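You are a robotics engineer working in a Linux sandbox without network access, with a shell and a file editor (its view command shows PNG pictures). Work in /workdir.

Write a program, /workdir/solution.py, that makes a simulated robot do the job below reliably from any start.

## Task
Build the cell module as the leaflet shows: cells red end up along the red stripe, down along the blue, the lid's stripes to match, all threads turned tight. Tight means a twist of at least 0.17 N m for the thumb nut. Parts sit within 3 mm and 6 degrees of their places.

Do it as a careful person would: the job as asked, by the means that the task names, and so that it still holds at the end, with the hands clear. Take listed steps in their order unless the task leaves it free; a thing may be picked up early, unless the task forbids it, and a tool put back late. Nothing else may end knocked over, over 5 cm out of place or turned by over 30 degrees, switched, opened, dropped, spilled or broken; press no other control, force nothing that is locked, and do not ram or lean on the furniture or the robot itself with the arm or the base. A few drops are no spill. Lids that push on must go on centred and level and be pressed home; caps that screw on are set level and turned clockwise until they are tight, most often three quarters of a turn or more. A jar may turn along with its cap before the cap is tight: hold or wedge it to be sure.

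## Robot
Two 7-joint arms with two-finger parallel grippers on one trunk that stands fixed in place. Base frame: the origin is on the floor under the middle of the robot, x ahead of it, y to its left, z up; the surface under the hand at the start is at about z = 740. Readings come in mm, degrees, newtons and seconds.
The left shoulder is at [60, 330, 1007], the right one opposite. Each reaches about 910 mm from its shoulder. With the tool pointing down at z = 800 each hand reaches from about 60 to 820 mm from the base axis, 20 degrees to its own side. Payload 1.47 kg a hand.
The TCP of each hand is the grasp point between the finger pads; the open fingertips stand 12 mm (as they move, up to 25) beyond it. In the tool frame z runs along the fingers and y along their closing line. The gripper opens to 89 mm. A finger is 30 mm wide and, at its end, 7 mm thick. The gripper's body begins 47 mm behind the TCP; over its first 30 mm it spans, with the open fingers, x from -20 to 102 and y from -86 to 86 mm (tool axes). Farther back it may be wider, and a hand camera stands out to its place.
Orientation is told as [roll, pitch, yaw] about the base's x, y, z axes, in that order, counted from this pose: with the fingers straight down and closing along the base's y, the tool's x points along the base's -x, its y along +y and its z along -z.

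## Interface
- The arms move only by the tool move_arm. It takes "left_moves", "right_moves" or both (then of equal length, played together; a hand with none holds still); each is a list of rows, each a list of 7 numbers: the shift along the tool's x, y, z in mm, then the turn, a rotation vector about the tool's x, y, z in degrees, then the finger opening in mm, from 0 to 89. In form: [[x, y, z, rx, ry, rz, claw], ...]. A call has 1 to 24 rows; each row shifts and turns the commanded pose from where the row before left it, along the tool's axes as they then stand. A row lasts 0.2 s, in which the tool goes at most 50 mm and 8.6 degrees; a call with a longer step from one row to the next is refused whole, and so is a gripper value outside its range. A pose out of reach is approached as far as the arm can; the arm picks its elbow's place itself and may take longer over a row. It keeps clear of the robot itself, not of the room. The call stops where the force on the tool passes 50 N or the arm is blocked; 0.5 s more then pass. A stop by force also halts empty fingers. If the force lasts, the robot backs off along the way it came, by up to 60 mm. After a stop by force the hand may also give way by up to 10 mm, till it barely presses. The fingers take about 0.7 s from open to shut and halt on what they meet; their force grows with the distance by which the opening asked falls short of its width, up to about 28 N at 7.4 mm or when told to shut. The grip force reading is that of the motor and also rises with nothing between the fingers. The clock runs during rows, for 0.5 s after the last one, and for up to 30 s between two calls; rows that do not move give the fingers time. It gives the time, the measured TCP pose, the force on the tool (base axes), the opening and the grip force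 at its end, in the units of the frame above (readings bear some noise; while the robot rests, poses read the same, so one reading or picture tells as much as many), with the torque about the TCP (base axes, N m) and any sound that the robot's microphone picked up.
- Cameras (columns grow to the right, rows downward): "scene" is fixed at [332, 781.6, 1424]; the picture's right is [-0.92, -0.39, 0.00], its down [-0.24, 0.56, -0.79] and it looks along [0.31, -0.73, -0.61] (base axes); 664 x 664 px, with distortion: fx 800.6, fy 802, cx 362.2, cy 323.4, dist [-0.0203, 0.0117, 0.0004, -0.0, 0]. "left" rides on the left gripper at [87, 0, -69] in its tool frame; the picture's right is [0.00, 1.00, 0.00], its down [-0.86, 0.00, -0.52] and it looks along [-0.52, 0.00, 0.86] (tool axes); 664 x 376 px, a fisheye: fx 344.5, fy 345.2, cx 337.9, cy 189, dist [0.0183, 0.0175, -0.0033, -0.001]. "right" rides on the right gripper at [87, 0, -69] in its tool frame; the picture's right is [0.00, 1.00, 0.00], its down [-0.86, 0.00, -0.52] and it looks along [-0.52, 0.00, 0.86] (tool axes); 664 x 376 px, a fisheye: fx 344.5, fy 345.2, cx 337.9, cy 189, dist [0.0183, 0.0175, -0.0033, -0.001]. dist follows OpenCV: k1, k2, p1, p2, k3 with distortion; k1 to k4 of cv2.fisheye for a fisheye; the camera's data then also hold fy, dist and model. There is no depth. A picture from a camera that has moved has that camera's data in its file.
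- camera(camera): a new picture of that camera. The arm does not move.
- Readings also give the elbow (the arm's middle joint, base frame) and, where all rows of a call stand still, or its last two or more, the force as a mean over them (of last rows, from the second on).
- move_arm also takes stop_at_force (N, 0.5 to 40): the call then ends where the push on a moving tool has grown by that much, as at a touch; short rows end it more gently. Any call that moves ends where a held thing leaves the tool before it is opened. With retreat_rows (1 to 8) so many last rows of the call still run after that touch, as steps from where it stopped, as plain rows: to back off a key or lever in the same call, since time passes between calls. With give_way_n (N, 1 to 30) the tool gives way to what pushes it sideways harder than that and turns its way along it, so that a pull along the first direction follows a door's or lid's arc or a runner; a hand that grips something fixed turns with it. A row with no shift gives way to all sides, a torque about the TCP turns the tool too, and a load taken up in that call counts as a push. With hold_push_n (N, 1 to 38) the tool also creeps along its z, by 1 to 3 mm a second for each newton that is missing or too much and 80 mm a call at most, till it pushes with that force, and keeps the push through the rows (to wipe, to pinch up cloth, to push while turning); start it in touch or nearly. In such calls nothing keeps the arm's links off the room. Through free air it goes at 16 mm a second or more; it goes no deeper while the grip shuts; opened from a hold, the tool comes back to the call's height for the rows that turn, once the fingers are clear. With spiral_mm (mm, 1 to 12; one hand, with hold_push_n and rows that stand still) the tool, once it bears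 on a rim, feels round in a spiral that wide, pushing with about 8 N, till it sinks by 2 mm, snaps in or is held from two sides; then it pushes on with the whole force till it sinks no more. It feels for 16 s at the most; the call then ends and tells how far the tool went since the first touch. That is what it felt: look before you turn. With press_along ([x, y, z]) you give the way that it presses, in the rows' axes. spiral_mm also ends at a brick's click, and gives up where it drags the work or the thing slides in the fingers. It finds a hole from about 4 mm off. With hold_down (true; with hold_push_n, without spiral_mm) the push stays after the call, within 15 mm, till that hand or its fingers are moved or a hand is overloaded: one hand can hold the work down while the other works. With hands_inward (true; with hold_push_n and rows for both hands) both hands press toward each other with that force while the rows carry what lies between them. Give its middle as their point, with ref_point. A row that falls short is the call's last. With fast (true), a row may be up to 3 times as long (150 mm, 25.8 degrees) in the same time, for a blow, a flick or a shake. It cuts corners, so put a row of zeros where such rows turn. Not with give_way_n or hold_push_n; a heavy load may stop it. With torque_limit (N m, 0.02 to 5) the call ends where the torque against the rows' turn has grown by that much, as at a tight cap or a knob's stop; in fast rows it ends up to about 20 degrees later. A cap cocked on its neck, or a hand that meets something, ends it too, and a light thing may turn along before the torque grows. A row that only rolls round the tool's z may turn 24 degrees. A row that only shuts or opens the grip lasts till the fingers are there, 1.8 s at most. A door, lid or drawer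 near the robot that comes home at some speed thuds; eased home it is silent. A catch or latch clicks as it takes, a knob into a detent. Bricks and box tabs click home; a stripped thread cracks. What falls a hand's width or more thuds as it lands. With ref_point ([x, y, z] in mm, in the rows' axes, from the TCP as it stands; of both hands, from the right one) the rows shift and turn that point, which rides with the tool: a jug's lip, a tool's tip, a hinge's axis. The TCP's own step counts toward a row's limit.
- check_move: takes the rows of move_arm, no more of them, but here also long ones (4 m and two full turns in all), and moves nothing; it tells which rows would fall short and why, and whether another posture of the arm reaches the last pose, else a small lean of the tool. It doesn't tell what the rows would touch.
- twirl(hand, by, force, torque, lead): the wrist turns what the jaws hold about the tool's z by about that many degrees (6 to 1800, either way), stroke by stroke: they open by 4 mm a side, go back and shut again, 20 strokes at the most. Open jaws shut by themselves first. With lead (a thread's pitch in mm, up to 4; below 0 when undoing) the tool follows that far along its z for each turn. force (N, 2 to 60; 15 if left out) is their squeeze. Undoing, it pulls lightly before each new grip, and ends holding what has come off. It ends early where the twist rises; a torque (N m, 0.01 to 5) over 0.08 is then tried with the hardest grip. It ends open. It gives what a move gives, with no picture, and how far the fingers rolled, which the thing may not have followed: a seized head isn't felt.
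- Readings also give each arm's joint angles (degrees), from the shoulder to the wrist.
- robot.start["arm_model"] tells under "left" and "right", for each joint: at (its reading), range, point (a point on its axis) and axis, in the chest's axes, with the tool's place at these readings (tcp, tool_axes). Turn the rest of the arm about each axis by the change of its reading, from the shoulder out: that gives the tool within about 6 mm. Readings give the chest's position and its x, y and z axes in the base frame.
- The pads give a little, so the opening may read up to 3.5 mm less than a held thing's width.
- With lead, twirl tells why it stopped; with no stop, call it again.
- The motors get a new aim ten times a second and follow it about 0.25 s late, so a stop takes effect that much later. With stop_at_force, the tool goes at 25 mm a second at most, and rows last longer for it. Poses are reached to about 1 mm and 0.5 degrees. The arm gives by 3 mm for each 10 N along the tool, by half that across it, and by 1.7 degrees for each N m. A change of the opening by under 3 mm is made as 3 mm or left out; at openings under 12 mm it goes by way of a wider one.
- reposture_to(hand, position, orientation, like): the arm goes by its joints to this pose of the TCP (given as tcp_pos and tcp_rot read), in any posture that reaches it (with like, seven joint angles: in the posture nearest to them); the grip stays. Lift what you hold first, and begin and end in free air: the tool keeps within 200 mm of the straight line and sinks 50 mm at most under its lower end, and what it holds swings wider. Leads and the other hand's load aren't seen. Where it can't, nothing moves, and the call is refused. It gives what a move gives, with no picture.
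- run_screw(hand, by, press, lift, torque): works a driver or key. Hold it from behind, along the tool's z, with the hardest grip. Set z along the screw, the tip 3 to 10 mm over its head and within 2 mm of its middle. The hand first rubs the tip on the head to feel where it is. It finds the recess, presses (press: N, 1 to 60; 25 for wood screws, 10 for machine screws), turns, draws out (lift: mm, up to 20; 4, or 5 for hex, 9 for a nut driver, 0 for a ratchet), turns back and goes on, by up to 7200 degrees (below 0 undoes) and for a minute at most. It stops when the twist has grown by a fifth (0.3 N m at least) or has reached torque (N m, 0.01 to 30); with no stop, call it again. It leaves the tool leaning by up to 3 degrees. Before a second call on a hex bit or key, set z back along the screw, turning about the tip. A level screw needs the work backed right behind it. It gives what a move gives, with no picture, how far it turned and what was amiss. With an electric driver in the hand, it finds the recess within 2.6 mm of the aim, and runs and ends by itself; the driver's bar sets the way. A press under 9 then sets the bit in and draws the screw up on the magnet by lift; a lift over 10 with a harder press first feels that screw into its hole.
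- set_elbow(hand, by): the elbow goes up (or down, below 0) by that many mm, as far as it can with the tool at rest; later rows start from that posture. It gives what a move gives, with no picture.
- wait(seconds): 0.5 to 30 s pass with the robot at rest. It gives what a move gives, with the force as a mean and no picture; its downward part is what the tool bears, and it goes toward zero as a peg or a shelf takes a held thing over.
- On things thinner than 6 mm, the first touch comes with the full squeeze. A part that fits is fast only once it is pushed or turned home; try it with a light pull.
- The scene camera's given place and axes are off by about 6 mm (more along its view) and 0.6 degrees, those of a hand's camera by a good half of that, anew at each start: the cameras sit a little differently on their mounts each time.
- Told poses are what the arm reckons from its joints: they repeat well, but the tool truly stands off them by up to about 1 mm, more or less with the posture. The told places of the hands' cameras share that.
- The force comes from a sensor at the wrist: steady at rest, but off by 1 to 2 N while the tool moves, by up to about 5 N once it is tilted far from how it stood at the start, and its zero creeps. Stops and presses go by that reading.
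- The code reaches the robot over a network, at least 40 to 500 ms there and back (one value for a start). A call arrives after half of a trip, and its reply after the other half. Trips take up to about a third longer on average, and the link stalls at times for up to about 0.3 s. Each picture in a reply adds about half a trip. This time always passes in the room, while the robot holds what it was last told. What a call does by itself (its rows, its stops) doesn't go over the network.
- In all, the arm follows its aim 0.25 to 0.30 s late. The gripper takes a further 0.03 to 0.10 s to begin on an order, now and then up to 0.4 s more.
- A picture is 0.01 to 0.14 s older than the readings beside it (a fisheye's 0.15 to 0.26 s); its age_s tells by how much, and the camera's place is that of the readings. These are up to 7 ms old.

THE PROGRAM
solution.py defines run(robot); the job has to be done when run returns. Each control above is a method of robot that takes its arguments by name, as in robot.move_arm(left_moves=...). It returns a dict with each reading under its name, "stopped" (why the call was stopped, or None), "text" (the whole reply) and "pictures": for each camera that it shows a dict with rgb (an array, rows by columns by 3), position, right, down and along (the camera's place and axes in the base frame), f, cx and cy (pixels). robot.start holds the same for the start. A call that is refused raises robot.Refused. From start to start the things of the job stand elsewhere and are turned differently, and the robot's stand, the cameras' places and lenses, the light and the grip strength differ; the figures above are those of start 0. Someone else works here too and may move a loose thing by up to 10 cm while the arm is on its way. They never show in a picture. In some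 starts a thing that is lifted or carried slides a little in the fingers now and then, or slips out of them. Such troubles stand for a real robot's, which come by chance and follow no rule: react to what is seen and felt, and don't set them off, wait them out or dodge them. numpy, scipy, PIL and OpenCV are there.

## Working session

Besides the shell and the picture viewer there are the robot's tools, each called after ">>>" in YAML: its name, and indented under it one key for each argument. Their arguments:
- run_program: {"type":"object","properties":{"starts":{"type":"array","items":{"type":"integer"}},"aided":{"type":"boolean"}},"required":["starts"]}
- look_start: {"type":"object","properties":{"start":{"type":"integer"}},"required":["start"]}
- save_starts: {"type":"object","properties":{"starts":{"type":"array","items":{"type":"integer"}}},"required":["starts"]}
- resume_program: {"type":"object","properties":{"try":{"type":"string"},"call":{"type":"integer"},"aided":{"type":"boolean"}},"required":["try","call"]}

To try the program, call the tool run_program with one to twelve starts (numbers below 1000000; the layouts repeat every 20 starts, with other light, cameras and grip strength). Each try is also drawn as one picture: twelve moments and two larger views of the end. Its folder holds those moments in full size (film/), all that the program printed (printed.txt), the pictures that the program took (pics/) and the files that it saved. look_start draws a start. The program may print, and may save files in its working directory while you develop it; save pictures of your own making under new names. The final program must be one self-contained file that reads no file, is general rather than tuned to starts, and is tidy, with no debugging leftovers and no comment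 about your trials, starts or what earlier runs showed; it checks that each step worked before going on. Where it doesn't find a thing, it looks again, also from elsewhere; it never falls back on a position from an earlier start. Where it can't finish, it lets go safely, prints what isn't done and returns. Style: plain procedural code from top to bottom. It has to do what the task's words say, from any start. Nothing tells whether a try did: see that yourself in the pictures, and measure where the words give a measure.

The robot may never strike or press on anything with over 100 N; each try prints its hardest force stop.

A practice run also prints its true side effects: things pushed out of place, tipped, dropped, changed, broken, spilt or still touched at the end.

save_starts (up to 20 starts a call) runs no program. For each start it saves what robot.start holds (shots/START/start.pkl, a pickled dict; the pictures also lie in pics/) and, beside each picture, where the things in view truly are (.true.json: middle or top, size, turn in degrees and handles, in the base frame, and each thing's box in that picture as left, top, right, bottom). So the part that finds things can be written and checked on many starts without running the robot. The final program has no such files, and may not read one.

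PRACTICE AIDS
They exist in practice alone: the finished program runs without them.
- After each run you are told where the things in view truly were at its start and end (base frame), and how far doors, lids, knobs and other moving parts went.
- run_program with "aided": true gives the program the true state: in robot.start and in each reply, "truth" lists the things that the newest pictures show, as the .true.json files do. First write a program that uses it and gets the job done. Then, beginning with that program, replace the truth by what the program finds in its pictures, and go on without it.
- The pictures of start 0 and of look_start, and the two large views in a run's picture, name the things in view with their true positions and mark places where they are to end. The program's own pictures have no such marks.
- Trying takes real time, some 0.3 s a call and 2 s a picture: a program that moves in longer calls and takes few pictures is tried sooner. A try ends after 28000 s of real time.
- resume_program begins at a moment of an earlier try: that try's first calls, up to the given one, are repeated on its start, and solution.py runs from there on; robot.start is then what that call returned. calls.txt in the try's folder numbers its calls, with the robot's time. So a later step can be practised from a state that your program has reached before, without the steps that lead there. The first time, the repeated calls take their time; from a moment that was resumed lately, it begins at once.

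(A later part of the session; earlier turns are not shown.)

```bash
cd /workdir && cat src/p5.py
```

```text
# ---------------------------------------------------------------- moving

class Setback(Exception):
    """A step did not go as it should."""


def tool_pose(hand):
    reading = job["reading"]
    axes = Rotation.from_euler("xyz", reading[hand + "_tcp_rot"], degrees=True).as_matrix()
    return pose(reading[hand + "_tcp_pos"], axes @ DOWN)


def width(hand):
    return job["reading"][hand + "_gripper_width"]


def picture(hand):
    shot = job["robot"].camera(camera=hand)["pictures"][hand]
    return make_view(hand, shot, tool_pose(hand), width(hand))


def play(hand, poses, still=2, **options):
    """Runs the tool through the poses and lets it come to rest. Gives why it was stopped, or None."""
    rows, here = [], tool_pose(hand)
    for T in poses:
        step, here = inverse(here) @ T, T
        rows.append([*step[:3, 3], *Rotation.from_matrix(step[:3, :3]).as_rotvec(degrees=True)])
    rows = [[*map(float, row), float(job["opening"][hand])] for row in rows + [[0] * 6] * still]
    for i in range(0, len(rows), 24):
        job["reading"] = job["robot"].move_arm(**{hand + "_moves": rows[i:i + 24]}, **options)
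        if job["reading"]["stopped"]:
            break
    return job["reading"]["stopped"]


def set_fingers(hand, opening):
    job["opening"][hand] = opening
    play(hand, [], still=3)


def way(hand, start, end):
    """Poses along the straight line, turning the way round that keeps the wrist off its stop."""
    ends = []
    for T in (start, end):
        tilt = angle(T[:3, 2], DOWN[2]) * unit(np.cross(DOWN[2], T[:3, 2]))
        yaw = heading((turn(*-tilt) @ T[:3, :3] @ DOWN)[:, 0])
        bearing = heading(T[:3, 3] - 246.8 * T[:3, 2] - [60, 330 * SIDE[hand], 0])
        ends.append(np.r_[T[:3, 3], tilt, bearing + (yaw - bearing) % 360])
    change = ends[1] - ends[0]
    if angle(start[:3, 0], end[:3, 0]) < 10:
        change[6] = (change[6] + 180) % 360 - 180
    n = int(max(np.linalg.norm(change[:3]) / 42, (np.linalg.norm(change[3:6]) + abs(change[6])) / 8)) + 1
    steps = ends[0] + np.arange(1, n + 1)[:, None] / n * change
    return [pose(s[:3], turn(*s[3:6]) @ turn(z=s[6]) @ DOWN) for s in steps]


def off_by(hand, goal):
    """How far the tool is from the goal; a degree counts as a millimetre."""
    step = inverse(tool_pose(hand)) @ goal
    return max(np.linalg.norm(step[:3, 3]), np.degrees(Rotation.from_matrix(step[:3, :3]).magnitude()))


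def follow(hand, poses, **options):
    stopped = play(hand, poses, **options)
    if stopped:
        raise Setback(f"the {hand} hand was stopped: {stopped}")
    if off_by(hand, poses[-1]) > 6:
        raise Setback(f"the {hand} hand fell short")


def move(hand, goal, **options):
    follow(hand, way(hand, tool_pose(hand), goal), **options)


def settle(hand, goal):
    for _ in range(2):
        if off_by(hand, goal) > 0.5:
            move(hand, goal)


def travel(hand, goal):
    """A move through free air that bends toward the robot where the leaflet is in the way."""
    if hand != job["hand"]:
        park(job["hand"])
        job["hand"] = hand
    here = tool_pose(hand)
    poses = way(hand, here, goal)
    for back in (60, 120, 180):
        spots = carry(np.array(poses[:-1] or poses), np.r_[ring(90, 30), ring(110, -60)])
        if all(gaps(spots, block).all() for block in blocks_of("leaflet", job["leaflet"])):
            break
        middle = pose([-back, 0, 0]) @ way(hand, here, goal)[len(way(hand, here, goal)) // 2]
        poses = way(hand, here, middle) + way(hand, middle, goal)
    follow(hand, poses)


def park_pose(hand):
    return pose([450, 450 * SIDE[hand], 1040], turn(z=-90 * SIDE[hand]) @ DOWN)


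def elbow_up(hand):
    job["reading"] = job["robot"].reposture_to(
        hand=hand, position=park_pose(hand)[:3, 3].tolist(), orientation=[0, 0, -90 * SIDE[hand]],
        like=[-10, -10, 0, 125, 0, 60, 80])


def park(hand):
    job["opening"][hand] = 89
    travel(hand, park_pose(hand))
    if abs(job["reading"][hand + "_joint angles"][2]) > 25:
        elbow_up(hand)


def lookout(hand, spot, distance, yaw, lean=0):
    """A pose that looks at the spot, tilted as little as the arm's reach allows; or None."""
    outward = unit((spot - [60, 330 * SIDE[hand], 0]) * [1, 1, 0])
    for tilt in range(0, 40, 4):
        axes = turn(*tilt * np.cross(outward, [0, 0, 1])) @ turn(z=heading(outward) + yaw) @ DOWN
        T = pose(spot, axes @ turn(y=lean)) @ pose([30, 0, -distance])
        if spare_reach(hand, T) > 15 and T[2, 3] > SAFE + 20 and crowding(T[None], 0, 89, obstacles(hand)) < 1:
            return T
    return None
```

```bash
cd /workdir && cat src/p6.py; cat src/dev.py; cat dv.py
```

```text
# ---------------------------------------------------------------- getting to know the bench

def survey():
    """Looks over the bench with both hands and finds the leaflet and the frame."""
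    views = []
    for hand in HANDS:
        elbow_up(hand)
    for spots in ([(560, 400), (560, 130)], [(450, 250), (450, 0), (640, 250)]):
        for hand in HANDS:
            for x, y in spots:
                travel(hand, pose([x, y * SIDE[hand], 1030], turn(z=-90 * SIDE[hand]) @ DOWN @ turn(y=10)))
                views.append(picture(hand))
        job["leaflet"] = None
        leaflets = scan(views, "leaflet", upright(0, range(-45, 46, 3)), 8, on_bench, 2000)
        job["leaflet"] = leaflets[0]["pose"] if leaflets else None
        frames = [frame for view in views
                  for frame in scan([view], "frame", upright(0, range(0, 360, 4)), 3, on_bench, 2000)]
        if frames:
            job["frame"] = dict.fromkeys(HANDS, max(frames, key=lambda f: f["score"])["pose"])
            return views
    raise Setback("the cell frame was not found")


def calibrate(hand):
    """Looks at the frame from all sides, which tells where it and the hand's camera truly sit."""
    views, frame = [], job["frame"][hand]
    for yaw, lean in ((45, 0), (135, 15), (225, 0), (315, 15)):
        goal = lookout(hand, frame[:3, 3], 165, yaw, lean)
        if goal is not None:
            travel(hand, goal)
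            views.append(picture(hand))
    if len(views) < 3:
        raise Setback(f"the {hand} hand cannot look at the frame")
    job["mount"][hand], job["frame"][hand], agreeing = fit_mount(views, frame)
    if agreeing < 90 * len(views):
        raise Setback(f"the {hand} camera does not show the frame clearly")
    return views


def look(hand):
    view = picture(hand)
    take_stock(view)
    return view


def missing(kind):
    return len(free_seats(kind)) - len(known(kind))


def search(kind, spots=()):
    """Looks at the given spots and then over the whole bench, until no part of this kind is missing."""
    spots = [np.r_[spot[:2], TABLE] for spot in spots]
    raster = grid([380, 580, 780], [-440, -220, 0, 220, 440], [TABLE])
    spots += sorted(raster, key=lambda s: (s[1] * SIDE[job["hand"]] < 0, -s[1] * SIDE[job["hand"]]))
    for yaw, spot in [(yaw, spot) for yaw in (110, 250) for spot in spots]:
        if missing(kind) <= 0:
            return
        hand = job["hand"] if spot[1] * SIDE[job["hand"]] > -120 else HANDS[int(spot[1] < 0)]
        goal = lookout(hand, spot, 220, yaw) if on_bench(spot[:2]) else None
        if goal is not None:
            job["opening"][hand] = 89
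            travel(hand, goal)
            look(hand)


# ---------------------------------------------------------------- taking and placing

SEATS = {"board": [pose([0, 0, 7])], "lid": [pose([0, 0, 72])], "nut": [pose([0, y, 83]) for y in (-61, 61)],
         **{kind: [pose(socket) for socket in SOCKETS[kind]] for kind in CELLS}}
# how far over its seat a part first meets the module, and the push that seats it
ENTRY = {"board": (27, 8), "grey cell": (13, 8), "red cell": (13, 8), "lid": (21, 8), "nut": (10, 8)}


def free_seats(kind):
    return [seat for seat in SEATS[kind]
            if not any(k == kind and apart(seat, taken) < 1 for k, taken in job["built"])]


def shows(view, kind, T):
    """How well the picture shows a part at the pose T, give or take a little."""
    near = np.array([pose([*shift, 0]) @ T for shift in grid([-1.5, 0, 1.5], [-1.5, 0, 1.5])])
    return match([view], MARKS[kind], near, 0.85).max()


def holding(hand, kind):
    return job["opening"][hand] == 0 and -3.5 < width(hand) - HOLD[kind][0] < 2


def take(step):
    """Picks the planned thing up. Gives its pose in the tool's frame."""
    hand, grip, kind, T = step["hand"], step["grip"], step["thing"]["kind"], step["thing"]["pose"]
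    shut, opened = HOLD[kind][:2]
    job["opening"][hand] = 70
    travel(hand, raised(T @ grip, SAFE - T[2, 3]))
    far = look(hand)
    thing = min(known(kind), key=lambda t: apart(t["pose"], T), default=None)
    if thing is None or apart(thing["pose"], T) > 12 or shows(far, kind, thing["pose"]) < 0.5:
        job["things"] = [t for t in job["things"] if t is not step["thing"]]
        job["last seen"] = [T[:3, 3]]
        raise Setback(f"the {kind} is not where it was")
    found = thing["pose"]
    if kind == "board" and found[:3, 0] @ T[:3, 0] < 0:
        found = found @ pose(axes=turn(z=180))
    spread = np.array([3, 3, 0.3, 0.01, 0.01, 3 if kind in ("board", "lid") else 0.01])
    T, _ = measure([far], found, kind, spread)
    if not np.isfinite(crowding((T @ grip)[None], shut, opened, obstacles(hand, thing))):
        raise Setback(f"there is no room for the fingers at the {kind}")
    job["opening"][hand] = opened
    move(hand, raised(T @ grip, max(BLOCKS[kind][-1][-1] - HOLD[kind][3], 0) + 35))
    move(hand, T @ grip, stop_at_force=4)
    near = picture(hand)
    spread[2] = 4 if kind in CELLS else 1
    T, agreeing = measure([far, near], T, kind, spread, (14, 8, 4, 2, 2))
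    if agreeing < 45 or shows(near, kind, T) < 0.25:
        raise Setback(f"the {kind} is not between the fingers")
    settle(hand, T @ grip)
    held = inverse(tool_pose(hand)) @ T
    set_fingers(hand, 0)
    if not holding(hand, kind):
        raise Setback(f"the fingers did not close on the {kind}")
    job["things"] = [t for t in job["things"] if t is not thing]
    job["rest"] = T if kind == "board" else job["rest"]
    job["load"] = kind
    held[1, 3] = 0 if kind != "lid" else held[1, 3]
    move(hand, raised(tool_pose(hand), SAFE - T[2, 3]))
    return held


def in_hand(view, kind, held):
    """The pose of the part in the fingers as the picture shows it."""
    shapes = [kind, "cell side"] if kind in CELLS else [kind]
    x, agreeing = fit_edges(lambda x: [(view, view["tool"] @ nudge(x) @ held, s) for s in shapes],
                            [0.5, 0.7, 0.5, 0.2, 0.5, 0.3], (8, 4, 2, 2))
    return nudge(x) @ held


def refresh_frame(view):
    hand = view["hand"]
    job["frame"][hand], _ = measure([view], job["frame"][hand], "frame",
                                    [0.5, 0.5, 0.01, 0.01, 0.01, 0.3], (4, 3, 2, 2))


def height_over(hand, goal):
    return tool_pose(hand)[2, 3] - goal[2, 3]


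def lower(hand, goal, entry, push):
    """Lowers the held part until it bears, and feels for the way in if that is too early."""
    move(hand, raised(goal, height_over(hand, goal)))
    move(hand, raised(goal, entry + 10), stop_at_force=5)
    settle(hand, raised(goal, entry + 10))
    play(hand, way(hand, tool_pose(hand), raised(goal, -6)), still=0, stop_at_force=push)
    if height_over(hand, goal) > entry - 4 and entry:
        down = (-tool_pose(hand)[2, :3]).tolist()
        play(hand, [], still=4, hold_push_n=8, spiral_mm=4, press_along=down)
    return height_over(hand, goal)


def let_go(hand, kind, rise):
    set_fingers(hand, HOLD[kind][2])
    job["load"] = None
    play(hand, way(hand, tool_pose(hand), raised(tool_pose(hand), 30)), stop_at_force=6)
    job["opening"][hand] = 60
    move(hand, raised(tool_pose(hand), rise - 30))


def build_in(step, held, seat):
    hand, kind = step["hand"], step["thing"]["kind"]
    rise = SAFE - TABLE - seat[2, 3] + (12 if kind in ("lid", "nut") else 0)
    travel(hand, raised(job["frame"][hand] @ seat @ step["spin"] @ inverse(held), rise))
    view = picture(hand)
    if not holding(hand, kind):
        raise Setback(f"the {kind} slipped out of the fingers")
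    held = in_hand(view, kind, held)
    if kind not in ("lid", "nut"):
        refresh_frame(view)
    short = lower(hand, job["frame"][hand] @ seat @ step["spin"] @ inverse(held), *ENTRY[kind])
    if short > ENTRY[kind][0] - 2 or not holding(hand, kind):
        raise Setback(f"the {kind} did not go into its place")
    let_go(hand, kind, max(rise, 50))
    view = look(hand)
    if shows(view, kind, job["frame"][hand] @ seat) < 0.4:
        raise Setback(f"the {kind} does not show in its place")
    job["built"].append((kind, seat))
    if kind not in ("lid", "nut"):
        refresh_frame(view)


def put_aside(step, held, spot):
    hand, kind = step["hand"], step["thing"]["kind"]
    travel(hand, raised(spot @ step["spin"] @ inverse(held), SAFE - spot[2, 3]))
    held = in_hand(picture(hand), kind, held)
    if lower(hand, spot @ step["spin"] @ inverse(held), 0, 2) > 6:
        raise Setback(f"something is in the way of the {kind}")
    let_go(hand, kind, SAFE - spot[2, 3])
    look(hand)


def free_spots(kind):
    """Places on the bench with room all round, those between the hands first."""
    spots = grid(range(380, 600, 20), range(-240, 241, 20), [TABLE])
    room = np.min([gaps(spots - [0, 0, 9], block) for block in obstacles(job["hand"])[1:]], 0)
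    cost = np.hypot(spots[:, 0] - 480, spots[:, 1]) + 10 * np.maximum((120 if kind == "lid" else 70) - room, 0)
    frame = job["frame"][job["hand"]]
    return [pose([*spots[i, :2], frame[2, 3]], frame[:3, :3]) for i in np.argsort(cost)[:30:10]]


def bring_one(kind):
    """Brings a part of this kind to the seat that is hardest to reach, or to a place on the way."""
    if missing(kind) > 0:
        search(kind, job.pop("last seen", ()))
    things = known(kind)
    if not things:
        raise Setback(f"no {kind} was found")
    takes = [grip_costs(kind, t["pose"], HOLD[kind][1], t) for t in things]

    def best_step(put):
        return min((plan(t, take, put) for t, take in zip(things, takes)), key=lambda s: s["cost"])

    seats = free_seats(kind)
    puts = [grip_costs(kind, job["frame"][job["hand"]] @ seat, HOLD[kind][2]) for seat in seats]
    least = [min((grips(kind)[1][:, None] + put[hand]).min() for hand in HANDS) for put in puts]
    i = int(np.argmax(least))
    step = best_step(puts[i])
    if step["cost"] < least[i] + 30 or (step["cost"] < np.inf and (kind == "board" or job["relayed"])):
        build_in(step, take(step), seats[i])
        return
    for spot in free_spots(kind) if kind != "board" else ():
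        step = best_step(grip_costs(kind, spot, HOLD[kind][1]))
        if step["cost"] < np.inf:
            put_aside(step, take(step), spot)
            job["relayed"] = True
            return
    raise Setback(f"no hand can bring the {kind} to its place")


def recover():
    hand = job["hand"]
    if job["opening"][hand] == 0:
        set_fingers(hand, min(width(hand) + 8, 89))
    job["load"] = None
    T = tool_pose(hand)
    play(hand, way(hand, T, raised(T, max(SAFE + 40 - T[2, 3], 10))))


# ---------------------------------------------------------------- tightening

def tighten(seat):
    options = []
    for hand in HANDS:
        for yaw in range(0, 360, 30):
            T = job["frame"][hand] @ seat @ pose([0, 0, 29], turn(z=yaw) @ DOWN)
            spare = min(spare_reach(hand, raised(T, 25)), 40) + 10 * (hand == job["hand"])
            options.append((spare - 0.02 * angle(T[:3, 0], tool_pose(hand)[:3, 0]), hand, T))
    _, hand, T = max(options, key=lambda option: option[0])
    job["opening"][hand] = 40
    travel(hand, raised(T, 25))
    nut, agreeing = measure([picture(hand)], job["frame"][hand] @ seat, "nut", [1, 1, 0.2, 0.01, 0.01, 0.01])
    T[:2, 3] = nut[:2, 3]
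    move(hand, T, stop_at_force=4)
    settle(hand, T)
    for _ in range(6):
        job["reading"] = job["robot"].twirl(hand=hand, by=1800, torque=0.25, lead=1.0)
        job["opening"][hand] = width(hand)
        stopped = job["reading"]["stopped"] or ""
        if "torque asked" in stopped:
            break
        here = tool_pose(hand)
        upright_axes = turn(z=heading(-here[:3, 0])) @ DOWN
        settle(hand, pose([*T[:2, 3], max(here[2, 3], T[2, 3] - 6)], upright_axes))
    else:
        raise Setback("the nut did not come tight")
    move(hand, raised(tool_pose(hand), 35), stop_at_force=6)


# ---------------------------------------------------------------- the job

def run(robot):
    job.clear()
    job.update(robot=robot, reading=robot.start, hand="left", opening=dict.fromkeys(HANDS, 89),
               mount=dict.fromkeys(HANDS, np.eye(4)), wood={}, leaflet=None, rest=None, things=[],
               built=[], load=None, setbacks=0, dice=np.random.default_rng(0))
    views = survey()
    for hand in reversed(HANDS):
        views += calibrate(hand)
    for view in views:
        view["eye"] = view["told"] @ job["mount"][view["hand"]]
        take_stock(view)
    for kind in PARTS:
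        while free_seats(kind):
            count = len(job["built"])
            job.update(setbacks=0, relayed=False)
            while len(job["built"]) == count:
                try:
                    bring_one(kind)
                except Setback as setback:
                    print(f"trying again: {setback}")
                    job["setbacks"] += 1
                    recover()
                    if job["setbacks"] > 3:
                        return
            if kind == "nut":
                tighten(job["built"][-1][1])
    park(job["hand"])


# ================= DEV
import pickle, time, traceback, builtins
np.set_printoptions(suppress=True,linewidth=200,precision=1)
LOG=open('log.txt','w'); D={'n':0,'truth':None,'calls':0}
def L(*a): builtins.print('%5.0f #%d'%(job['reading']['time'],D['calls']),*a,file=LOG,flush=True)
def print(*a): L('PRINT',*a); builtins.print(*a)
def vec(T): return np.r_[T[:3,3],Rotation.from_matrix(T[:3,:3]).as_rotvec(degrees=True)]
def tv(T): return '%s yaw %.0f tilt %.1f'%(T[:3,3],heading(-T[:3,0]),angle(T[:3,2],DOWN[2]))
class Spy:
    def __init__(s,r): s.r=r; s.start=r.start; s.Refused=r.Refused
    def __getattr__(s,n):
        def f(**k):
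            D['calls']+=1; o=getattr(s.r,n)(**k)
            if n=='camera':
                h=k['camera']; D['truth']=o.get('truth'); D['n']+=1
                if h in HANDS: pickle.dump({'pic':dict(o['pictures'][h]),'hand':h,'tool':tool_pose(h),'w':width(h),'truth':o.get('truth'),'job':{k:v for k,v in job.items() if k not in('robot','reading','dice')}},open('p%03d.pkl'%D['n'],'wb'))
            elif n!='check_move':
                h=k.get('hand') or ('left' if 'left_moves' in k else 'right'); job['reading']=o
                L('   ',n[:4],h[0],len(k.get(h+'_moves',[])),{a:b for a,b in k.items() if a in('stop_at_force','spiral_mm','by')} or '',tv(tool_pose(h)),'w',width(h),'F',np.array(o[h+'_ft_force']),'j3 %.0f'%o[h+'_joint angles'][2],(o['stopped'] or '').split('): ')[-1][:40],{a[-24:]:b for a,b in o.items() if not a.startswith(('left','right','chest')) and a not in('time','stopped','text','pictures','truth','stopped_by_force')} or '')
                if n=='twirl' or 'spiral_mm' in k: L('     ',o[h+'_wrist_torque'],o['stopped'])
            return o
        return f
NAME={'board':'protection board','lid':'contact lid','nut':'thumb nut'}
MID={'board':21,'lid':11.5,'nut':6.5}
def terr(kind,T):
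    c=carry(T,[[0,0,MID.get(kind,32.5)]])[0]
    tt=[t for t in D['truth'] or [] if t['name']==NAME.get(kind,'battery cell')]
    if not tt: return ''
    t=min(tt,key=lambda t:np.linalg.norm(c-t['centre'])); return 'err %s tilt %s'%(c-t['centre'],t['tilt'])
def wrap(name,after):
    f=globals()[name]
    def g(*a,**k):
        o=f(*a,**k); after(o,*a,**k); return o
    globals()[name]=g
wrap('fit_mount',lambda o,*a:L('MOUNT',vec(o[0]),vec(o[1]),o[2]))
wrap('measure',lambda o,views,T,shape,*a:L('  measure p%d'%D['n'],shape,vec(o[0]),o[1],terr(shape,o[0]) if shape!='frame' else ''))
wrap('in_hand',lambda o,view,kind,held:L('  in hand p%d'%D['n'],kind,vec(o@inverse(held)),terr(kind,view['tool']@o),'before',terr(kind,view['tool']@held)))
wrap('shows',lambda o,view,kind,T:L('  shows p%d'%D['n'],kind,'%.2f'%o))
wrap('lower',lambda o,*a:L('  LOWER short %.1f'%o))
wrap('look',lambda o,h:L('  look p%d'%D['n'],{k:len(known(k)) for k in PARTS if known(k)}))
_take=take
def take(step,*a):
    L('TAKE',step['thing']['kind'],step['hand'],step['thing']['pose'][:3,3],'lean %.0f cost %.0f'%(np.degrees(np.arcsin(step['grip'][2,0])),step['cost'])); return _take(step,*a)
_run=run
def run(robot):
    t0=time.process_time()
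    try: _run(Spy(robot))
    except Exception: L(traceback.format_exc()); raise
    builtins.print('built',len(job['built']),'cpu %.0f'%(time.process_time()-t0))

_search=search
def search(kind,spots=()):
    for spot in spots:
        for yaw in (110,250):
            goal=lookout(job['hand'],np.r_[spot[:2],TABLE],220,yaw)
            if goal is not None and missing(kind)>0: job['opening'][job['hand']]=89; travel(job['hand'],goal); look(job['hand'])
_bring=bring_one
def bring_one(kind):
    if job['setbacks'] and not known(kind) and 'last seen' not in job:
        print('SKIP',kind); job['built'].append((kind,free_seats(kind)[0])); job['skipped']=True; return
    job['skipped']=False; _bring(kind)
_tighten=tighten
def tighten(seat):
    if not job['skipped']: _tighten(seat)
import glob,pickle,time,sys
for f in sorted(glob.glob('/workdir/src/p[1-9].py')): exec(compile(open(f).read(),f,'exec'))
np.set_printoptions(suppress=True,linewidth=200,precision=1)
def R(n): return sorted(glob.glob('/workdir/runs/%03d_*'%n))[0]
def vec(T): return np.r_[T[:3,3],Rotation.from_matrix(T[:3,:3]).as_rotvec(degrees=True)]
def vw(run,n,keep=False):
    d=pickle.load(open((R(run) if isinstance(run,int) else run)+'/p%03d.pkl'%n,'rb'))
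    if not keep: job.clear(); job.update(d['job']); job['dice']=np.random.default_rng(0)
    v=make_view(d['hand'],d['pic'],d['tool'],d['w']); v['raw']=d['pic']['rgb']; v['truth']=d['truth']; v['w']=d['w']; return v
PAL={0:(255,0,255),WOOD:(90,140,190),GREEN:(0,200,0),RED:(0,0,255),BLUE:(255,60,0),YELLOW:(0,255,255),SLATE:(130,110,90),WHITE:(255,255,255),DARK:(30,30,30)}
def paint(v):
    im=np.zeros(v['classes'].shape+(3,),np.uint8)
    for k,c in PAL.items(): im[v['classes']==k]=c
    return im
def raw(v,gain=1.6): return np.clip(v['raw'][:,:,::-1]*gain,0,255).astype(np.uint8)
COL=[(0,255,0),(255,0,255),(0,255,255),(0,128,255),(255,255,0)]
def crop(v,c,half,sc,pts=(),cls=False,gain=1.6):
    im=paint(v) if cls else raw(v,gain)
    c=project(v,np.array(c,float)) if len(c)==3 else np.array(c,float); M=np.array([[sc,0,sc*(half-c[0])],[0,sc,sc*(half-c[1])]],float)
    im=cv2.warpAffine(im,M,(int(2*half*sc),int(2*half*sc)),flags=cv2.INTER_NEAREST if cls else cv2.INTER_CUBIC)
    for i,P in enumerate(pts):
        for p in (project(v,P) if P.shape[-1]==3 else P): cv2.circle(im,tuple(np.rint(M@np.r_[p,1]).astype(int).tolist()),1,COL[i%5],-1)
    return im
def over(v,T,shapes,c,half,sc,w=2,**k):
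    pts=[[],[]]
    for s in shapes:
        pts[0]+= [carry(T,e[0]) for e in edges_of(s,carry(inverse(T),v['eye'][None,:3,3])[0])]; pts[1].append(find_edges(v,T,s,w)[1])
    return crop(v,carry(T,[c])[0],half,sc,[np.concatenate(p) for p in pts],**k)
def sheetof(ims,n,out='v/a.png'):
    h=max(i.shape[0] for i in ims); w=max(i.shape[1] for i in ims)
    ims=[np.pad(i,((0,h-i.shape[0]),(0,w-i.shape[1]),(0,0))) for i in ims]; ims+=[ims[0]*0]*(-len(ims)%n)
    cv2.imwrite(out,np.vstack([np.hstack(ims[i:i+n]) for i in range(0,len(ims),n)]))
def label(im,s): return cv2.putText(np.ascontiguousarray(im),s,(3,13),0,0.42,(255,255,255),1,cv2.LINE_AA)
```

View /workdir/start0/pics/000_scene.png

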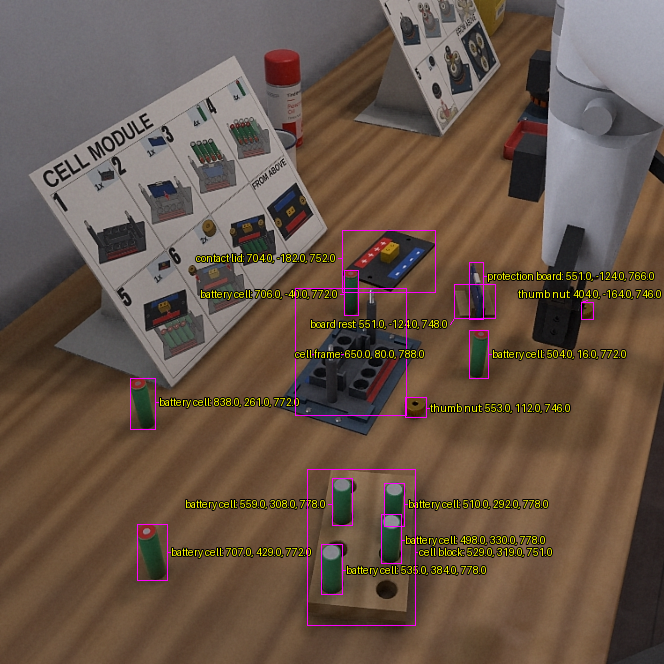

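```bash
cd /workdir && ls; ls runs | tail -30; sed -n 1,140p runs/011_start124/log.txt 2>/dev/null | cut -c1-200 || true; ls runs/*start124*| head -20
```

```text
a1.py
a2.py
a3.py
a4.py
a5.py
a6.py
a7.py
build.sh
cams3.pkl
cases.pkl
cs.py
cs2.py
dv.py
ef.py
exlib.py
g1.py
g2.py
g3.py
g4.py
mont.py
pics
runs
shots
solution.py
src
src_v1
start0
t1.py
t2.py
t3.py
t4.py
t5.py
t6.py
t7.py
v
vt.py
x3.pkl
007_start100
007_start101
007_start102
007_start103
007_start104
007_start105
007_start106
007_start107
007_start108
007_start109
008_start110
008_start111
008_start112
008_start113
008_start114
008_start115
008_start116
008_start117
008_start118
008_start119
009_start103
010_start105
010_start106
010_start107
011_start120
011_start121
011_start122
011_start124
011_start132
011_start133
    5 #1     repo l 0  [ 450.1  450.5 1040.1] yaw -90 tilt 0.1 w 88.8 F [ 0.  -0.2 -0.2] j3 2  
   10 #2     repo r 0  [ 450.  -450.1 1040.3] yaw 90 tilt 0.0 w 88.8 F [ 0.1 -0.1 -0.2] j3 1  
   12 #3     move l 5  [ 559.5  399.5 1030. ] yaw -90 tilt 9.6 w 88.8 F [ 0.5 -0.4 -0.4] j3 11  
   14 #5     move l 9  [ 558.8  130.7 1028.4] yaw -90 tilt 10.2 w 88.8 F [ 0.6 -0.2  0. ] j3 23  
   17 #7     move l 11  [ 450.4  450.3 1041.6] yaw -90 tilt 0.1 w 88.8 F [ 0.   0.  -0.2] j3 -2  
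   19 #8     move r 5  [ 560.3 -400.1 1029.9] yaw 90 tilt 9.9 w 88.8 F [0.1 0.1 0.2] j3 9  
   22 #10     move r 9  [ 559.6 -130.4 1030.4] yaw 90 tilt 10.3 w 88.8 F [ 0.  -0.2  0. ] j3 24  
   25 #12     move r 7  [590.7  -2.2 905.2] yaw 78 tilt 0.4 w 88.8 F [-0.1  0.   0. ] j3 23  
   29 #14     move r 16  [582.5  29.6 907.1] yaw 169 tilt 14.8 w 88.8 F [-0.4  0.  -0.1] j3 34  
   33 #16     move r 16  [601.8  56.5 904.7] yaw -101 tilt 0.2 w 88.8 F [-0.1  0.   0. ] j3 50  
   36 #18     move r 15  [599.9  18.1 907.7] yaw -11 tilt 12.8 w 88.8 F [ 0.   0.1 -0.1] j3 65  
   36 #19 MOUNT [ 2.   3.7 -2.7 -0.1 -0.1  0.2] [601.   31.4 739.6   0.    0.   -0.1] 983
   42 #20     move r 24  [ 495.  -312.9 1000.8] yaw 166 tilt 3.7 w 88.8 F [-0.1  0.4  0.1] j3 56  
   45 #21     move r 12  [ 450.8 -450.2 1040.6] yaw 90 tilt 0.2 w 88.8 F [-0.3  0.1 -0.3] j3 50  
   47 #22     repo r 0  [ 450.  -449.9 1040. ] yaw 90 tilt 0.1 w 88.8 F [-0.4  0.1  0. ] j3 3  
   53 #23     move l 24  [538.7 126.7 939.5] yaw 79 tilt 0.4 w 88.8 F [-0.1 -0.3  0.1] j3 13  
   55 #24     move l 10  [567.9  19.3 905.8] yaw 16 tilt 0.4 w 88.8 F [-0.1  0.  -0.1] j3 23  
   59 #26     move l 16  [592.3  40.  907.8] yaw 105 tilt 15.1 w 88.8 F [-0.7 -0.1  0.2] j3 13  
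   63 #28     move l 16  [624.9  35.1 904.9] yaw -164 tilt 0.1 w 88.8 F [-0.1 -0.4  0.2] j3 -6  
   67 #30     move l 16  [600.   13.7 906.7] yaw -74 tilt 15.2 w 88.8 F [ 0.5 -0.3  0.1] j3 -24  
   67 #31 MOUNT [2.1 1.5 0.2 0.5 0.1 0.1] [599.4  29.2 739.5   0.    0.    0.2] 906
   67 #31 TAKE board left [ 556.4 -132.4  745. ] lean 0 cost 5
   77 #32     move l 24  [ 562.3 -111.7  900.4] yaw 111 tilt 2.2 w 70.0 F [-0.2 -0.6  0.5] j3 11  
   79 #33     move l 6  [ 556.3 -132.5  898.2] yaw 83 tilt 0.2 w 70.0 F [-0.2 -0.1  0. ] j3 17  
   79 #34   look p13 {'board': 1, 'grey cell': 5, 'red cell': 4, 'lid': 1, 'nut': 2}
   79 #34   shows p13 board 1.00
   79 #34   measure p13 board [ 556.6 -134.1  745.    -0.    -0.   172.1] 61 err [-0.4 -0.1 -0. ] tilt 0
   81 #35     move l 4  [ 556.5 -133.8  846.6] yaw 82 tilt 0.1 w 25.6 F [ 0.  -0.5  0.3] j3 16  
   84 #36     move l 4 {'stop_at_force': 4} [ 557.1 -134.5  794.7] yaw 82 tilt 0.1 w 25.6 F [-0.3 -0.1  0.5] j3 16  
   84 #37   measure p14 board [ 556.6 -134.   745.6    0.    -0.   172. ] 107 err [-0.4  0.   0.6] tilt 0
   84 #37   shows p14 board 0.86
   85 #38     move l 3  [ 556.4 -133.4  795.4] yaw 82 tilt 0.1 w 25.6 F [-0.4 -0.2  0. ] j3 16  
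   86 #39     move l 3  [ 557.  -134.7  795.7] yaw 82 tilt 0.4 w 25.6 F [-0.3 -0.3  0.1] j3 16  
   88 #40     move l 3  [ 556.7 -134.5  794.7] yaw 82 tilt 0.4 w 6.0 F [-0.4 -0.5  0.6] j3 16  
   90 #41     move l 5  [ 555.8 -134.9  897. ] yaw 82 tilt 0.4 w 6.0 F [-0.4  0.  -0.2] j3 17  
   92 #42     move l 7  [600.9  29.  898.2] yaw 90 tilt 0.3 w 6.0 F [-0.3 -0.3  0. ] j3 15  
   92 #43   in hand p15 board [ 0.4  0.3 -0.5 -0.   0.1 -0.1] err [-0.6  0.2 -0.4] tilt 0 before err [-0.3  0.6 -1. ] tilt 0
   92 #43   measure p15 frame [599.7  28.7 739.5   0.    0.    0.3] 184 
   93 #44     move l 3  [600.   27.9 897.7] yaw 90 tilt 0.4 w 6.0 F [-0.1 -0.1 -0.3] j3 15  
   96 #45     move l 4 {'stop_at_force': 5} [599.9  28.2 833.2] yaw 91 tilt 0.4 w 6.0 F [-0.2  0.   0.1] j3 14  
   98 #46     move l 3  [600.8  28.6 833.3] yaw 90 tilt 0.4 w 6.0 F [-0.2 -0.1  0. ] j3 14  
   99 #47     move l 3  [600.8  28.6 833.3] yaw 90 tilt 0.4 w 6.0 F [-0.2 -0.1 -0.2] j3 14  
  101 #48     move l 2 {'stop_at_force': 8} [600.2  27.8 822.4] yaw 91 tilt 0.5 w 6.0 F [ 0.   0.  -0.1] j3 14 the force on the tool changed by as much {'ped in row 2 (left hand)': "the force on the t
  107 #49     move l 4 {'spiral_mm': 4} [600.3  29.3 796.5] yaw 90 tilt 0.5 w 6.0 F [-0.3  0.   0.5] j3 14 it sank and bears again, or is held from {'nt since the first touch': [-0.8, 1.2, -25.4], 'pe
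  107 #49       [0.02, 0.0, -0.01] stopped in row 4 (left hand): it sank and bears again, or is held from two sides; the commanded pose is now the measured one
  107 #49   LOWER short 0.4
  108 #50     move l 3  [600.2  29.3 796.5] yaw 90 tilt 0.4 w 16.1 F [-0.2 -0.3  0.2] j3 14  
  110 #51     move l 3 {'stop_at_force': 6} [599.6  29.  826.1] yaw 90 tilt 0.4 w 16.1 F [ 0.  -0.2  0.1] j3 14  
  112 #52     move l 4  [600.   29.4 897.8] yaw 90 tilt 0.4 w 59.5 F [-0.1 -0.3  0.2] j3 15  
  112 #53   look p16 {'grey cell': 5, 'red cell': 4, 'lid': 1, 'nut': 2}
  112 #53   shows p16 board 1.00
  112 #53   measure p16 frame [599.6  29.5 739.5   0.    0.    0.3] 177 
  112 #53 TAKE grey cell left [542.2 236.2 743. ] lean 0 cost 10
  116 #54     move l 8  [541.9 233.6 918. ] yaw 90 tilt 0.1 w 69.6 F [ 0.1 -0.1  0.2] j3 12  
  116 #55   look p17 {'grey cell': 5, 'red cell': 4, 'lid': 1, 'nut': 2}
  116 #55   shows p17 grey cell 1.00
  116 #55   measure p17 grey cell [542.2 231.1 743.    0.    0.    0. ] 31 err [ 0.2  0.1 -2.5] tilt 180
  118 #56     move l 4  [542.7 227.3 868.1] yaw 90 tilt 0.1 w 30.8 F [-0.3 -0.2  0.2] j3 12  
  121 #57     move l 4 {'stop_at_force': 4} [542.2 228.6 813.4] yaw 90 tilt 0.1 w 30.8 F [-0.1 -0.2  0.4] j3 11  
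  121 #58   measure p18 grey cell [541.6 230.3 746.7  -0.   -0.   -0. ] 57 err [-0.4 -0.7  1.2] tilt 180
  121 #58   shows p18 grey cell 1.00
  122 #59     move l 3  [542.  227.1 817.6] yaw 90 tilt 0.4 w 30.8 F [-0.4 -0.1  0.2] j3 12  
  124 #60     move l 3  [541.9 227.2 817.5] yaw 90 tilt 0.4 w 18.4 F [-0.4 -0.1  0.2] j3 12  
  125 #61     move l 5  [541.6 227.8 918.9] yaw 90 tilt 0.4 w 18.4 F [-0.1 -0.1 -0.2] j3 12  
  128 #62     move l 12  [628.7  63.1 917.7] yaw 165 tilt 0.4 w 18.4 F [-0.3  0.1 -0.6] j3 7  
  128 #63   in hand p19 grey cell [-0.7  0.8 -0.1  0.1 -0.2 -0. ] err [-0.4 -0.9  0.3] tilt 180 before err [ 0.6 -0.4  0.3] tilt 180
  128 #63   measure p19 frame [600.2  29.7 739.5   0.    0.    0.2] 105 
  130 #64     move l 3  [630.8  64.  917.6] yaw 165 tilt 0.4 w 18.4 F [-0.4  0.  -0.5] j3 7  
  134 #65     move l 4 {'stop_at_force': 5} [631.5  64.4 840.8] yaw 165 tilt 0.8 w 18.4 F [-0.3 -0.1 -0.3] j3 6  
  135 #66     move l 3  [631.6  64.3 840.7] yaw 165 tilt 0.7 w 18.4 F [-0.3  0.1 -0.3] j3 6  
  136 #67     move l 3  [630.5  64.9 840.6] yaw 165 tilt 0.7 w 18.4 F [-0.1 -0.1 -0.2] j3 6  
  138 #68     move l 1 {'stop_at_force': 8} [631.5  64.3 818.6] yaw 165 tilt 0.9 w 18.4 F [-0.2 -0.2  0.5] j3 6 the force on the tool changed by as much {'ped in row 1 (left hand)': "the force on the 
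  138 #68   LOWER short 1.2
  140 #69     move l 3  [630.7  63.8 818.5] yaw 165 tilt 0.4 w 24.0 F [ 0.  -0.1  0. ] j3 6  
  142 #70     move l 3 {'stop_at_force': 6} [631.   64.3 848. ] yaw 165 tilt 0.4 w 24.0 F [-0.2  0.   0.1] j3 6  
  143 #71     move l 4  [630.8  64.7 919.4] yaw 165 tilt 0.6 w 60.0 F [-0.2 -0.1  0.1] j3 7  
  143 #72   look p20 {'grey cell': 4, 'red cell': 4, 'lid': 1, 'nut': 2}
  143 #72   shows p20 grey cell 1.00
  143 #72   measure p20 frame [600.3  29.4 739.5   0.    0.    0.1] 108 
  143 #72 TAKE grey cell left [543.4 273.  743. ] lean 0 cost 13
  147 #73     move l 8  [540.4 273.4 919. ] yaw -180 tilt 0.3 w 70.0 F [-0.1 -0.1  0.3] j3 -1  
  147 #74   look p21 {'grey cell': 4, 'red cell': 4, 'lid': 1, 'nut': 2}
  147 #74   shows p21 grey cell 1.00
  147 #74   measure p21 grey cell [541.4 269.7 743.    0.    0.    0. ] 40 err [-1.6 -1.3 -2.5] tilt 180
  149 #75     move l 4  [538.6 269.3 867.7] yaw -180 tilt 0.4 w 31.2 F [-0.1  0.   0. ] j3 -0  
  152 #76     move l 4 {'stop_at_force': 4} [537.9 269.6 813.7] yaw -180 tilt 0.2 w 31.2 F [-0.3  0.1  0.2] j3 -0  
  152 #77   measure p22 grey cell [543.  269.8 746.6   0.   -0.    0. ] 64 err [ 0.  -1.2  1.1] tilt 180
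  152 #77   shows p22 grey cell 1.00
  153 #78     move l 3  [540.3 270.4 817.1] yaw -180 tilt 0.2 w 31.2 F [-0.2  0.1  0.2] j3 -0  
  154 #79     move l 3  [539.9 268.9 817. ] yaw -180 tilt 0.4 w 31.2 F [-0.3 -0.1  0.2] j3 -0  
  156 #80     move l 3  [539.8 269.3 817.8] yaw -180 tilt 0.4 w 18.4 F [-0.1  0.5  0.1] j3 -0  
  158 #81     move l 5  [539.6 269.2 918.8] yaw -180 tilt 0.4 w 18.4 F [ 0.  -0.1 -0.5] j3 -0  
  161 #82     move l 14  [627.9  37.9 918.6] yaw -90 tilt 0.3 w 18.4 F [-0.2 -0.1 -0.4] j3 -4  
  161 #83   in hand p23 grey cell [-0.4 -0.2 -0.   0.2 -0.5 -0. ] err [-0.7 -0.8  0.6] tilt 179 before err [-0.3  0.   0.7] tilt 179
  161 #83   measure p23 frame [599.1  29.7 739.5   0.    0.    0.2] 148 
  163 #84     move l 3  [626.7  38.3 918.5] yaw -90 tilt 0.4 w 18.4 F [-0.4  0.  -0.4] j3 -4  
  167 #85     move l 4 {'stop_at_force': 5} [626.7  38.9 839.9] yaw -90 tilt 0.2 w 18.4 F [-0.1  0.2 -0.4] j3 -4  
  169 #86     move l 1 {'stop_at_force': 8} [626.9  38.5 818.8] yaw -89 tilt 0.5 w 18.4 F [0.1 0.2 0.6] j3 -4 the force on the tool changed by as much {'ped in row 1 (left hand)': "the force on the to
  169 #86   LOWER short 1.9
  170 #87     move l 3  [626.7  38.6 818.4] yaw -89 tilt 0.5 w 24.0 F [-0.2  0.   0.1] j3 -4  
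  172 #88     move l 3 {'stop_at_force': 6} [626.4  39.  848.5] yaw -89 tilt 0.5 w 24.0 F [-0.1  0.  -0.2] j3 -4  
  174 #89     move l 4  [627.   39.2 919.9] yaw -89 tilt 0.5 w 60.0 F [-0.2  0.2 -0.2] j3 -5  
  174 #90   look p24 {'grey cell': 3, 'red cell': 4, 'lid': 1, 'nut': 2}
  174 #90   shows p24 grey cell 0.71
  174 #90   measure p24 frame [598.3  29.7 739.5   0.    0.    0.3] 139 
  174 #90 TAKE grey cell left [592.5 226.5 743. ] lean 0 cost 14
  177 #91     move l 7  [592.3 223.5 918. ] yaw -90 tilt 0.1 w 70.0 F [-0.1  0.1 -0.2] j3 -9  
  177 #92   look p25 {'grey cell': 3, 'red cell': 4, 'lid': 1, 'nut': 2}
  177 #92   shows p25 grey cell 1.00
  177 #92   measure p25 grey cell [593.2 227.6 743.   -0.    0.   -0. ] 25 err [-0.8 -1.4 -2.5] tilt 180
  179 #93     move l 4  [593.9 224.5 867.5] yaw -90 tilt 0.1 w 31.2 F [-0.2  0.3  0.2] j3 -9  
  182 #94     move l 4 {'stop_at_force': 4} [593.5 224.6 813.9] yaw -90 tilt 0.1 w 31.2 F [-0.2  0.2  0.3] j3 -8  
  182 #95   measure p26 grey cell [593.7 228.3 746.3   0.   -0.   -0. ] 54 err [-0.3 -0.7  0.8] tilt 180
  182 #95   shows p26 grey cell 1.00
  183 #96     move l 3  [593.1 225.6 816.8] yaw -90 tilt 0.3 w 31.2 F [-0.3  0.1  0. ] j3 -9  
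  185 #97     move l 3  [593.9 224.6 816.7] yaw -90 tilt 0.1 w 31.2 F [-0.2  0.2  0.1] j3 -9  
  186 #98     move l 3  [594.  224.7 816.7] yaw -90 tilt 0.1 w 18.4 F [0.1 0.1 0.3] j3 -9  
  188 #99     move l 5  [594.1 224.8 919.2] yaw -90 tilt 0.1 w 18.4 F [-0.1  0.  -0.6] j3 -10  
  190 #100     move l 8  [624.4  14.4 916.5] yaw -90 tilt 0.1 w 18.4 F [-0.3  0.2 -0.5] j3 -4  
  190 #101   in hand p27 grey cell [-0.3  0.2  0.2  0.1 -0.1  0. ] err [-0.6 -1.2  0.4] tilt 180 before err [-0.7 -0.8  0.6] tilt 180
  190 #101   measure p27 frame [597.9  29.8 739.5   0.    0.    0.4] 137 
  192 #102     move l 3  [625.4  15.  916.2] yaw -89 tilt 0.1 w 18.4 F [-0.2  0.2 -0.5] j3 -4  
  196 #103     move l 4 {'stop_at_force': 5} [624.9  14.7 840.8] yaw -89 tilt 0.4 w 18.4 F [ 0.   0.3 -0.2] j3 -4  
  197 #104     move l 3  [624.5  15.7 839.7] yaw -89 tilt 0.2 w 18.4 F [-0.1  0.2 -0.2] j3 -4  
  198 #105     move l 3  [625.1  14.9 840.7] yaw -90 tilt 0.1 w 18.4 F [-0.2  0.3  0. ] j3 -4  
  200 #106     move l 1 {'stop_at_force': 8} [625.7  14.8 817.7] yaw -89 tilt 0.5 w 18.4 F [ 0.4 -0.2  0.7] j3 -4 the force on the tool changed by as much {'ped in row 1 (left hand)': "the force on th
  200 #106   LOWER short 0.6
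  201 #107     move l 3  [625.8  14.7 817.7] yaw -89 tilt 0.2 w 24.0 F [0.  0.3 0. ] j3 -4  
  204 #108     move l 3 {'stop_at_force': 6} [625.4  15.  847.5] yaw -89 tilt 0.2 w 24.0 F [-0.1  0.4  0.1] j3 -5  
  205 #109     move l 4  [624.5  15.4 918.4] yaw -89 tilt 0.3 w 60.0 F [-0.1  0.3  0.1] j3 -5  
  205 #110   look p28 {'grey cell': 2, 'red cell': 4, 'lid': 1, 'nut': 2}
  205 #110   shows p28 grey cell 0.75
  205 #110   measure p28 frame [598.   29.8 739.5  -0.    0.    0.4] 123 
  205 #110 TAKE grey cell left [594.8 307.5 743. ] lean 0 cost 23
  211 #111     move l 24  [595.2 307.5 919.1] yaw 90 tilt 0.2 w 70.0 F [0.1 0.1 0. ] j3 14  
  212 #112     move l 1  [595.3 307.3 919.1] yaw 90 tilt 0.1 w 70.0 F [0.1 0.1 0.1] j3 14  
  212 #113   look p29 {'grey cell': 2, 'red cell': 4, 'lid': 1, 'nut': 2}
  212 #113   shows p29 grey cell 1.00
  212 #113   measure p29 grey cell [595.5 310.  743.    0.    0.    0. ] 40 err [-0.5  1.  -2.5] tilt 180
  214 #114     move l 4  [595.5 310.4 867.3] yaw 90 tilt 0.1 w 31.2 F [0.  0.1 0.1] j3 13  
calls.txt
film
film.png
log.txt
p001.pkl
p002.pkl
p003.pkl
p004.pkl
p005.pkl
p006.pkl
p007.pkl
p008.pkl
p009.pkl
p010.pkl
p011.pkl
p012.pkl
p013.pkl
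p014.pkl
p015.pkl
p016.pkl
```

```bash
cd /workdir && grep -A1 -h "twir" runs/011_start124/log.txt runs/011_start132/log.txt | cut -c1-330; tail -22 runs/011_start124/log.txt | cut -c1-170; grep -h "left the tool\|PRINT" runs/011*/log.txt | cut -c1-250 | head
```

```text
  549 #261     twir r 0 {'by': 1800} [600.2 -31.7 845.8] yaw 30 tilt 0.9 w 36.4 F [ 0.2  0.1 -0.2] j3 -25  {'fingers rolled': 1170.0, 'strokes': 7}
  549 #261       [0.0, 0.02, 0.0] None
--
  618 #263     twir r 0 {'by': 1800} [599.5 -31.  844.1] yaw 66 tilt 0.5 w 36.0 F [ 0.4  0.4 -0.1] j3 -16  {'fingers rolled': 683.0, 'strokes': 8}
  618 #263       [-0.04, 0.07, 0.01] None
--
  652 #265     twir r 0 {'by': 1800} [600.1 -30.7 844.5] yaw 160 tilt 0.1 w 36.8 F [0.2 0.3 0.3] j3 1 the twist at the wrist rose to the torqu {'fingers rolled': 235.0, 'strokes': 4}
  652 #265       [-0.02, 0.04, 0.0] the twist at the wrist rose to the torque asked for
--
  773 #297     twir l 0 {'by': 1800} [599.3  91.  848.4] yaw -30 tilt 0.7 w 35.5 F [-0.4  0.5  0.2] j3 47  {'fingers rolled': 1200.0, 'strokes': 7}
  773 #297       [-0.07, -0.07, -0.02] None
--
  850 #300     twir l 0 {'by': 1800} [599.4  91.  846.6] yaw 120 tilt 0.9 w 35.5 F [-0.3  0.  -0.1] j3 16 the twist at the wrist rose to the torqu {'fingers rolled': 976.0, 'strokes': 8}
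  850 #300       [0.0, -0.04, -0.03] the twist at the wrist rose to the torque asked for
--
  540 #263     twir r 0 {'by': 1800} [599.3  -8.2 848.7] yaw 50 tilt 1.1 w 35.7 F [-0.1  0.2 -0.1] j3 -16  {'fingers rolled': 1090.0, 'strokes': 7}
  540 #263       [-0.05, -0.02, 0.0] None
--
  610 #265     twir r 0 {'by': 1800} [600.6  -8.7 846.5] yaw 39 tilt 0.3 w 35.7 F [ 0.   0.3 -0.2] j3 -20  {'fingers rolled': 1090.0, 'strokes': 7}
  610 #265       [-0.07, -0.01, 0.0] None
--
  632 #268     twir r 0 {'by': 1800} [602.8  -7.1 847. ] yaw -149 tilt 0.0 w 35.7 F [-0.1  0.1  0.3] j3 11 the twist at the wrist rose to the torqu {'fingers rolled': 1.0, 'strokes': 2}
  632 #268       [-0.04, -0.01, -0.01] the twist at the wrist rose to the torque asked for
--
  738 #294     twir r 0 {'by': 1800} [ 599.8 -131.5  848.8] yaw 9 tilt 0.7 w 36.0 F [-0.3  0.  -0.2] j3 -41  {'fingers rolled': 1190.0, 'strokes': 7}
  738 #294       [-0.02, -0.06, 0.0] None
--
  798 #296     twir r 0 {'by': 1800} [ 599.4 -131.2  847.4] yaw 8 tilt 0.5 w 36.0 F [ 0.   0.4 -0.1] j3 -41  {'fingers rolled': 900.0, 'strokes': 6}
  798 #296       [-0.08, 0.0, 0.0] None
--
  823 #298     twir r 0 {'by': 1800} [ 600.1 -131.2  847.4] yaw 76 tilt 0.1 w 36.8 F [-0.1  0.3 -0.1] j3 -26 the twist at the wrist rose to the torqu {'fingers rolled': 82.0, 'strokes': 3}
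  823 #298       [-0.07, -0.03, 0.0] the twist at the wrist rose to the torque asked for
  691 #285       [-0.05, 0.1, 0.0] stopped in row 4 (right hand): it sank and bears again, or is held from two sides; the commanded pose is now the measured one
  691 #285   LOWER short 0.4
  692 #286     move r 3  [600.   91.4 851.9] yaw 105 tilt 0.3 w 31.9 F [ 0.1  0.5 -0.2] j3 -7  
  694 #287     move r 3 {'stop_at_force': 6} [599.7  91.5 881.8] yaw 105 tilt 0.3 w 31.9 F [ 0.2  0.5 -0.1] j3 -7  
  695 #288     move r 3  [600.2  91.6 901.9] yaw 105 tilt 0.3 w 60.0 F [ 0.4  0.2 -0.3] j3 -7  
  695 #289   look p64 {}
  695 #289   shows p64 nut 1.00
  700 #290     move r 16  [ 449.8 -450.2 1039.7] yaw 90 tilt 0.1 w 88.8 F [ 0.1  0.6 -0.2] j3 -32  
  702 #291     repo r 0  [ 449.7 -450.1 1040. ] yaw 90 tilt 0.1 w 88.8 F [ 0.4  0.1 -0.3] j3 2  
  705 #292     move l 13  [598.2  90.3 876.2] yaw -90 tilt 0.0 w 39.6 F [-0.4  0.4  0. ] j3 20  
  705 #293   measure p65 nut [599.2  90.2 822.5   0.    0.    0.1] 33 err [ 0.2 -1.8 -1. ] tilt 0
  707 #294     move l 3 {'stop_at_force': 4} [599.1  90.6 851.9] yaw -90 tilt 0.0 w 39.6 F [-0.2  0.3  0.1] j3 19  
  708 #295     move l 3  [599.6  89.6 851.2] yaw -90 tilt 0.0 w 39.6 F [-0.3  0.2  0.2] j3 19  
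  709 #296     move l 3  [599.   90.5 852. ] yaw -90 tilt 0.0 w 39.6 F [-0.3  0.5  0. ] j3 19  
  773 #297     twir l 0 {'by': 1800} [599.3  91.  848.4] yaw -30 tilt 0.7 w 35.5 F [-0.4  0.5  0.2] j3 47  {'fingers rolled': 1200.0, 'strokes': 7}
  773 #297       [-0.07, -0.07, -0.02] None
  774 #298     move l 3  [599.8  89.9 848.6] yaw -30 tilt 0.3 w 35.5 F [-0.4  0.4  0.1] j3 47  
  775 #299     move l 3  [599.1  90.3 848.1] yaw -30 tilt 0.4 w 35.5 F [-0.4  0.3  0.1] j3 47  
  850 #300     twir l 0 {'by': 1800} [599.4  91.  846.6] yaw 120 tilt 0.9 w 35.5 F [-0.3  0.  -0.1] j3 16 the twist at the wrist rose to the torqu {'fingers rolled': 976.
  850 #300       [0.0, -0.04, -0.03] the twist at the wrist rose to the torque asked for
  853 #301     move l 3 {'stop_at_force': 6} [599.1  90.9 881.7] yaw 120 tilt 0.9 w 35.5 F [-0.3  0.3 -0.2] j3 16  
  858 #302     move l 21  [ 449.4  449.9 1039.9] yaw -90 tilt 0.2 w 88.8 F [-0.3  0.1  0.1] j3 -5  
   75 #31 PRINT trying again: no hand can bring the board to its place
   81 #32 PRINT trying again: no hand can bring the board to its place
   82 #33 PRINT trying again: no hand can bring the board to its place
   84 #34 PRINT trying again: no hand can bring the board to its place
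  103 #43     move r 24  [672.6 -51.8 901.5] yaw -125 tilt 6.0 w 0.0 F [0.  0.1 0.4] j3 45 the held thing left the tool; the comman {'d in row 22 (right hand)': 'the held thing left the tool; the commanded pose is now the measured one'}
  103 #43 PRINT trying again: the right hand was stopped: stopped in row 22 (right hand): the held thing left the tool; the commanded pose is now the measured one
  106 #45 PRINT SKIP board
  259 #118     move l 5 {'stop_at_force': 5} [479.9  -0.7 874.5] yaw -0 tilt 0.4 w 0.0 F [0.1 0.5 0.4] j3 54 the held thing left the tool; the comman {'ped in row 2 (left hand)': 'the held thing left the tool; the commanded pose is now the measured o
  259 #118 PRINT trying again: the left hand was stopped: stopped in row 2 (left hand): the held thing left the tool; the commanded pose is now the measured one
  262 #120 PRINT SKIP grey cell
```

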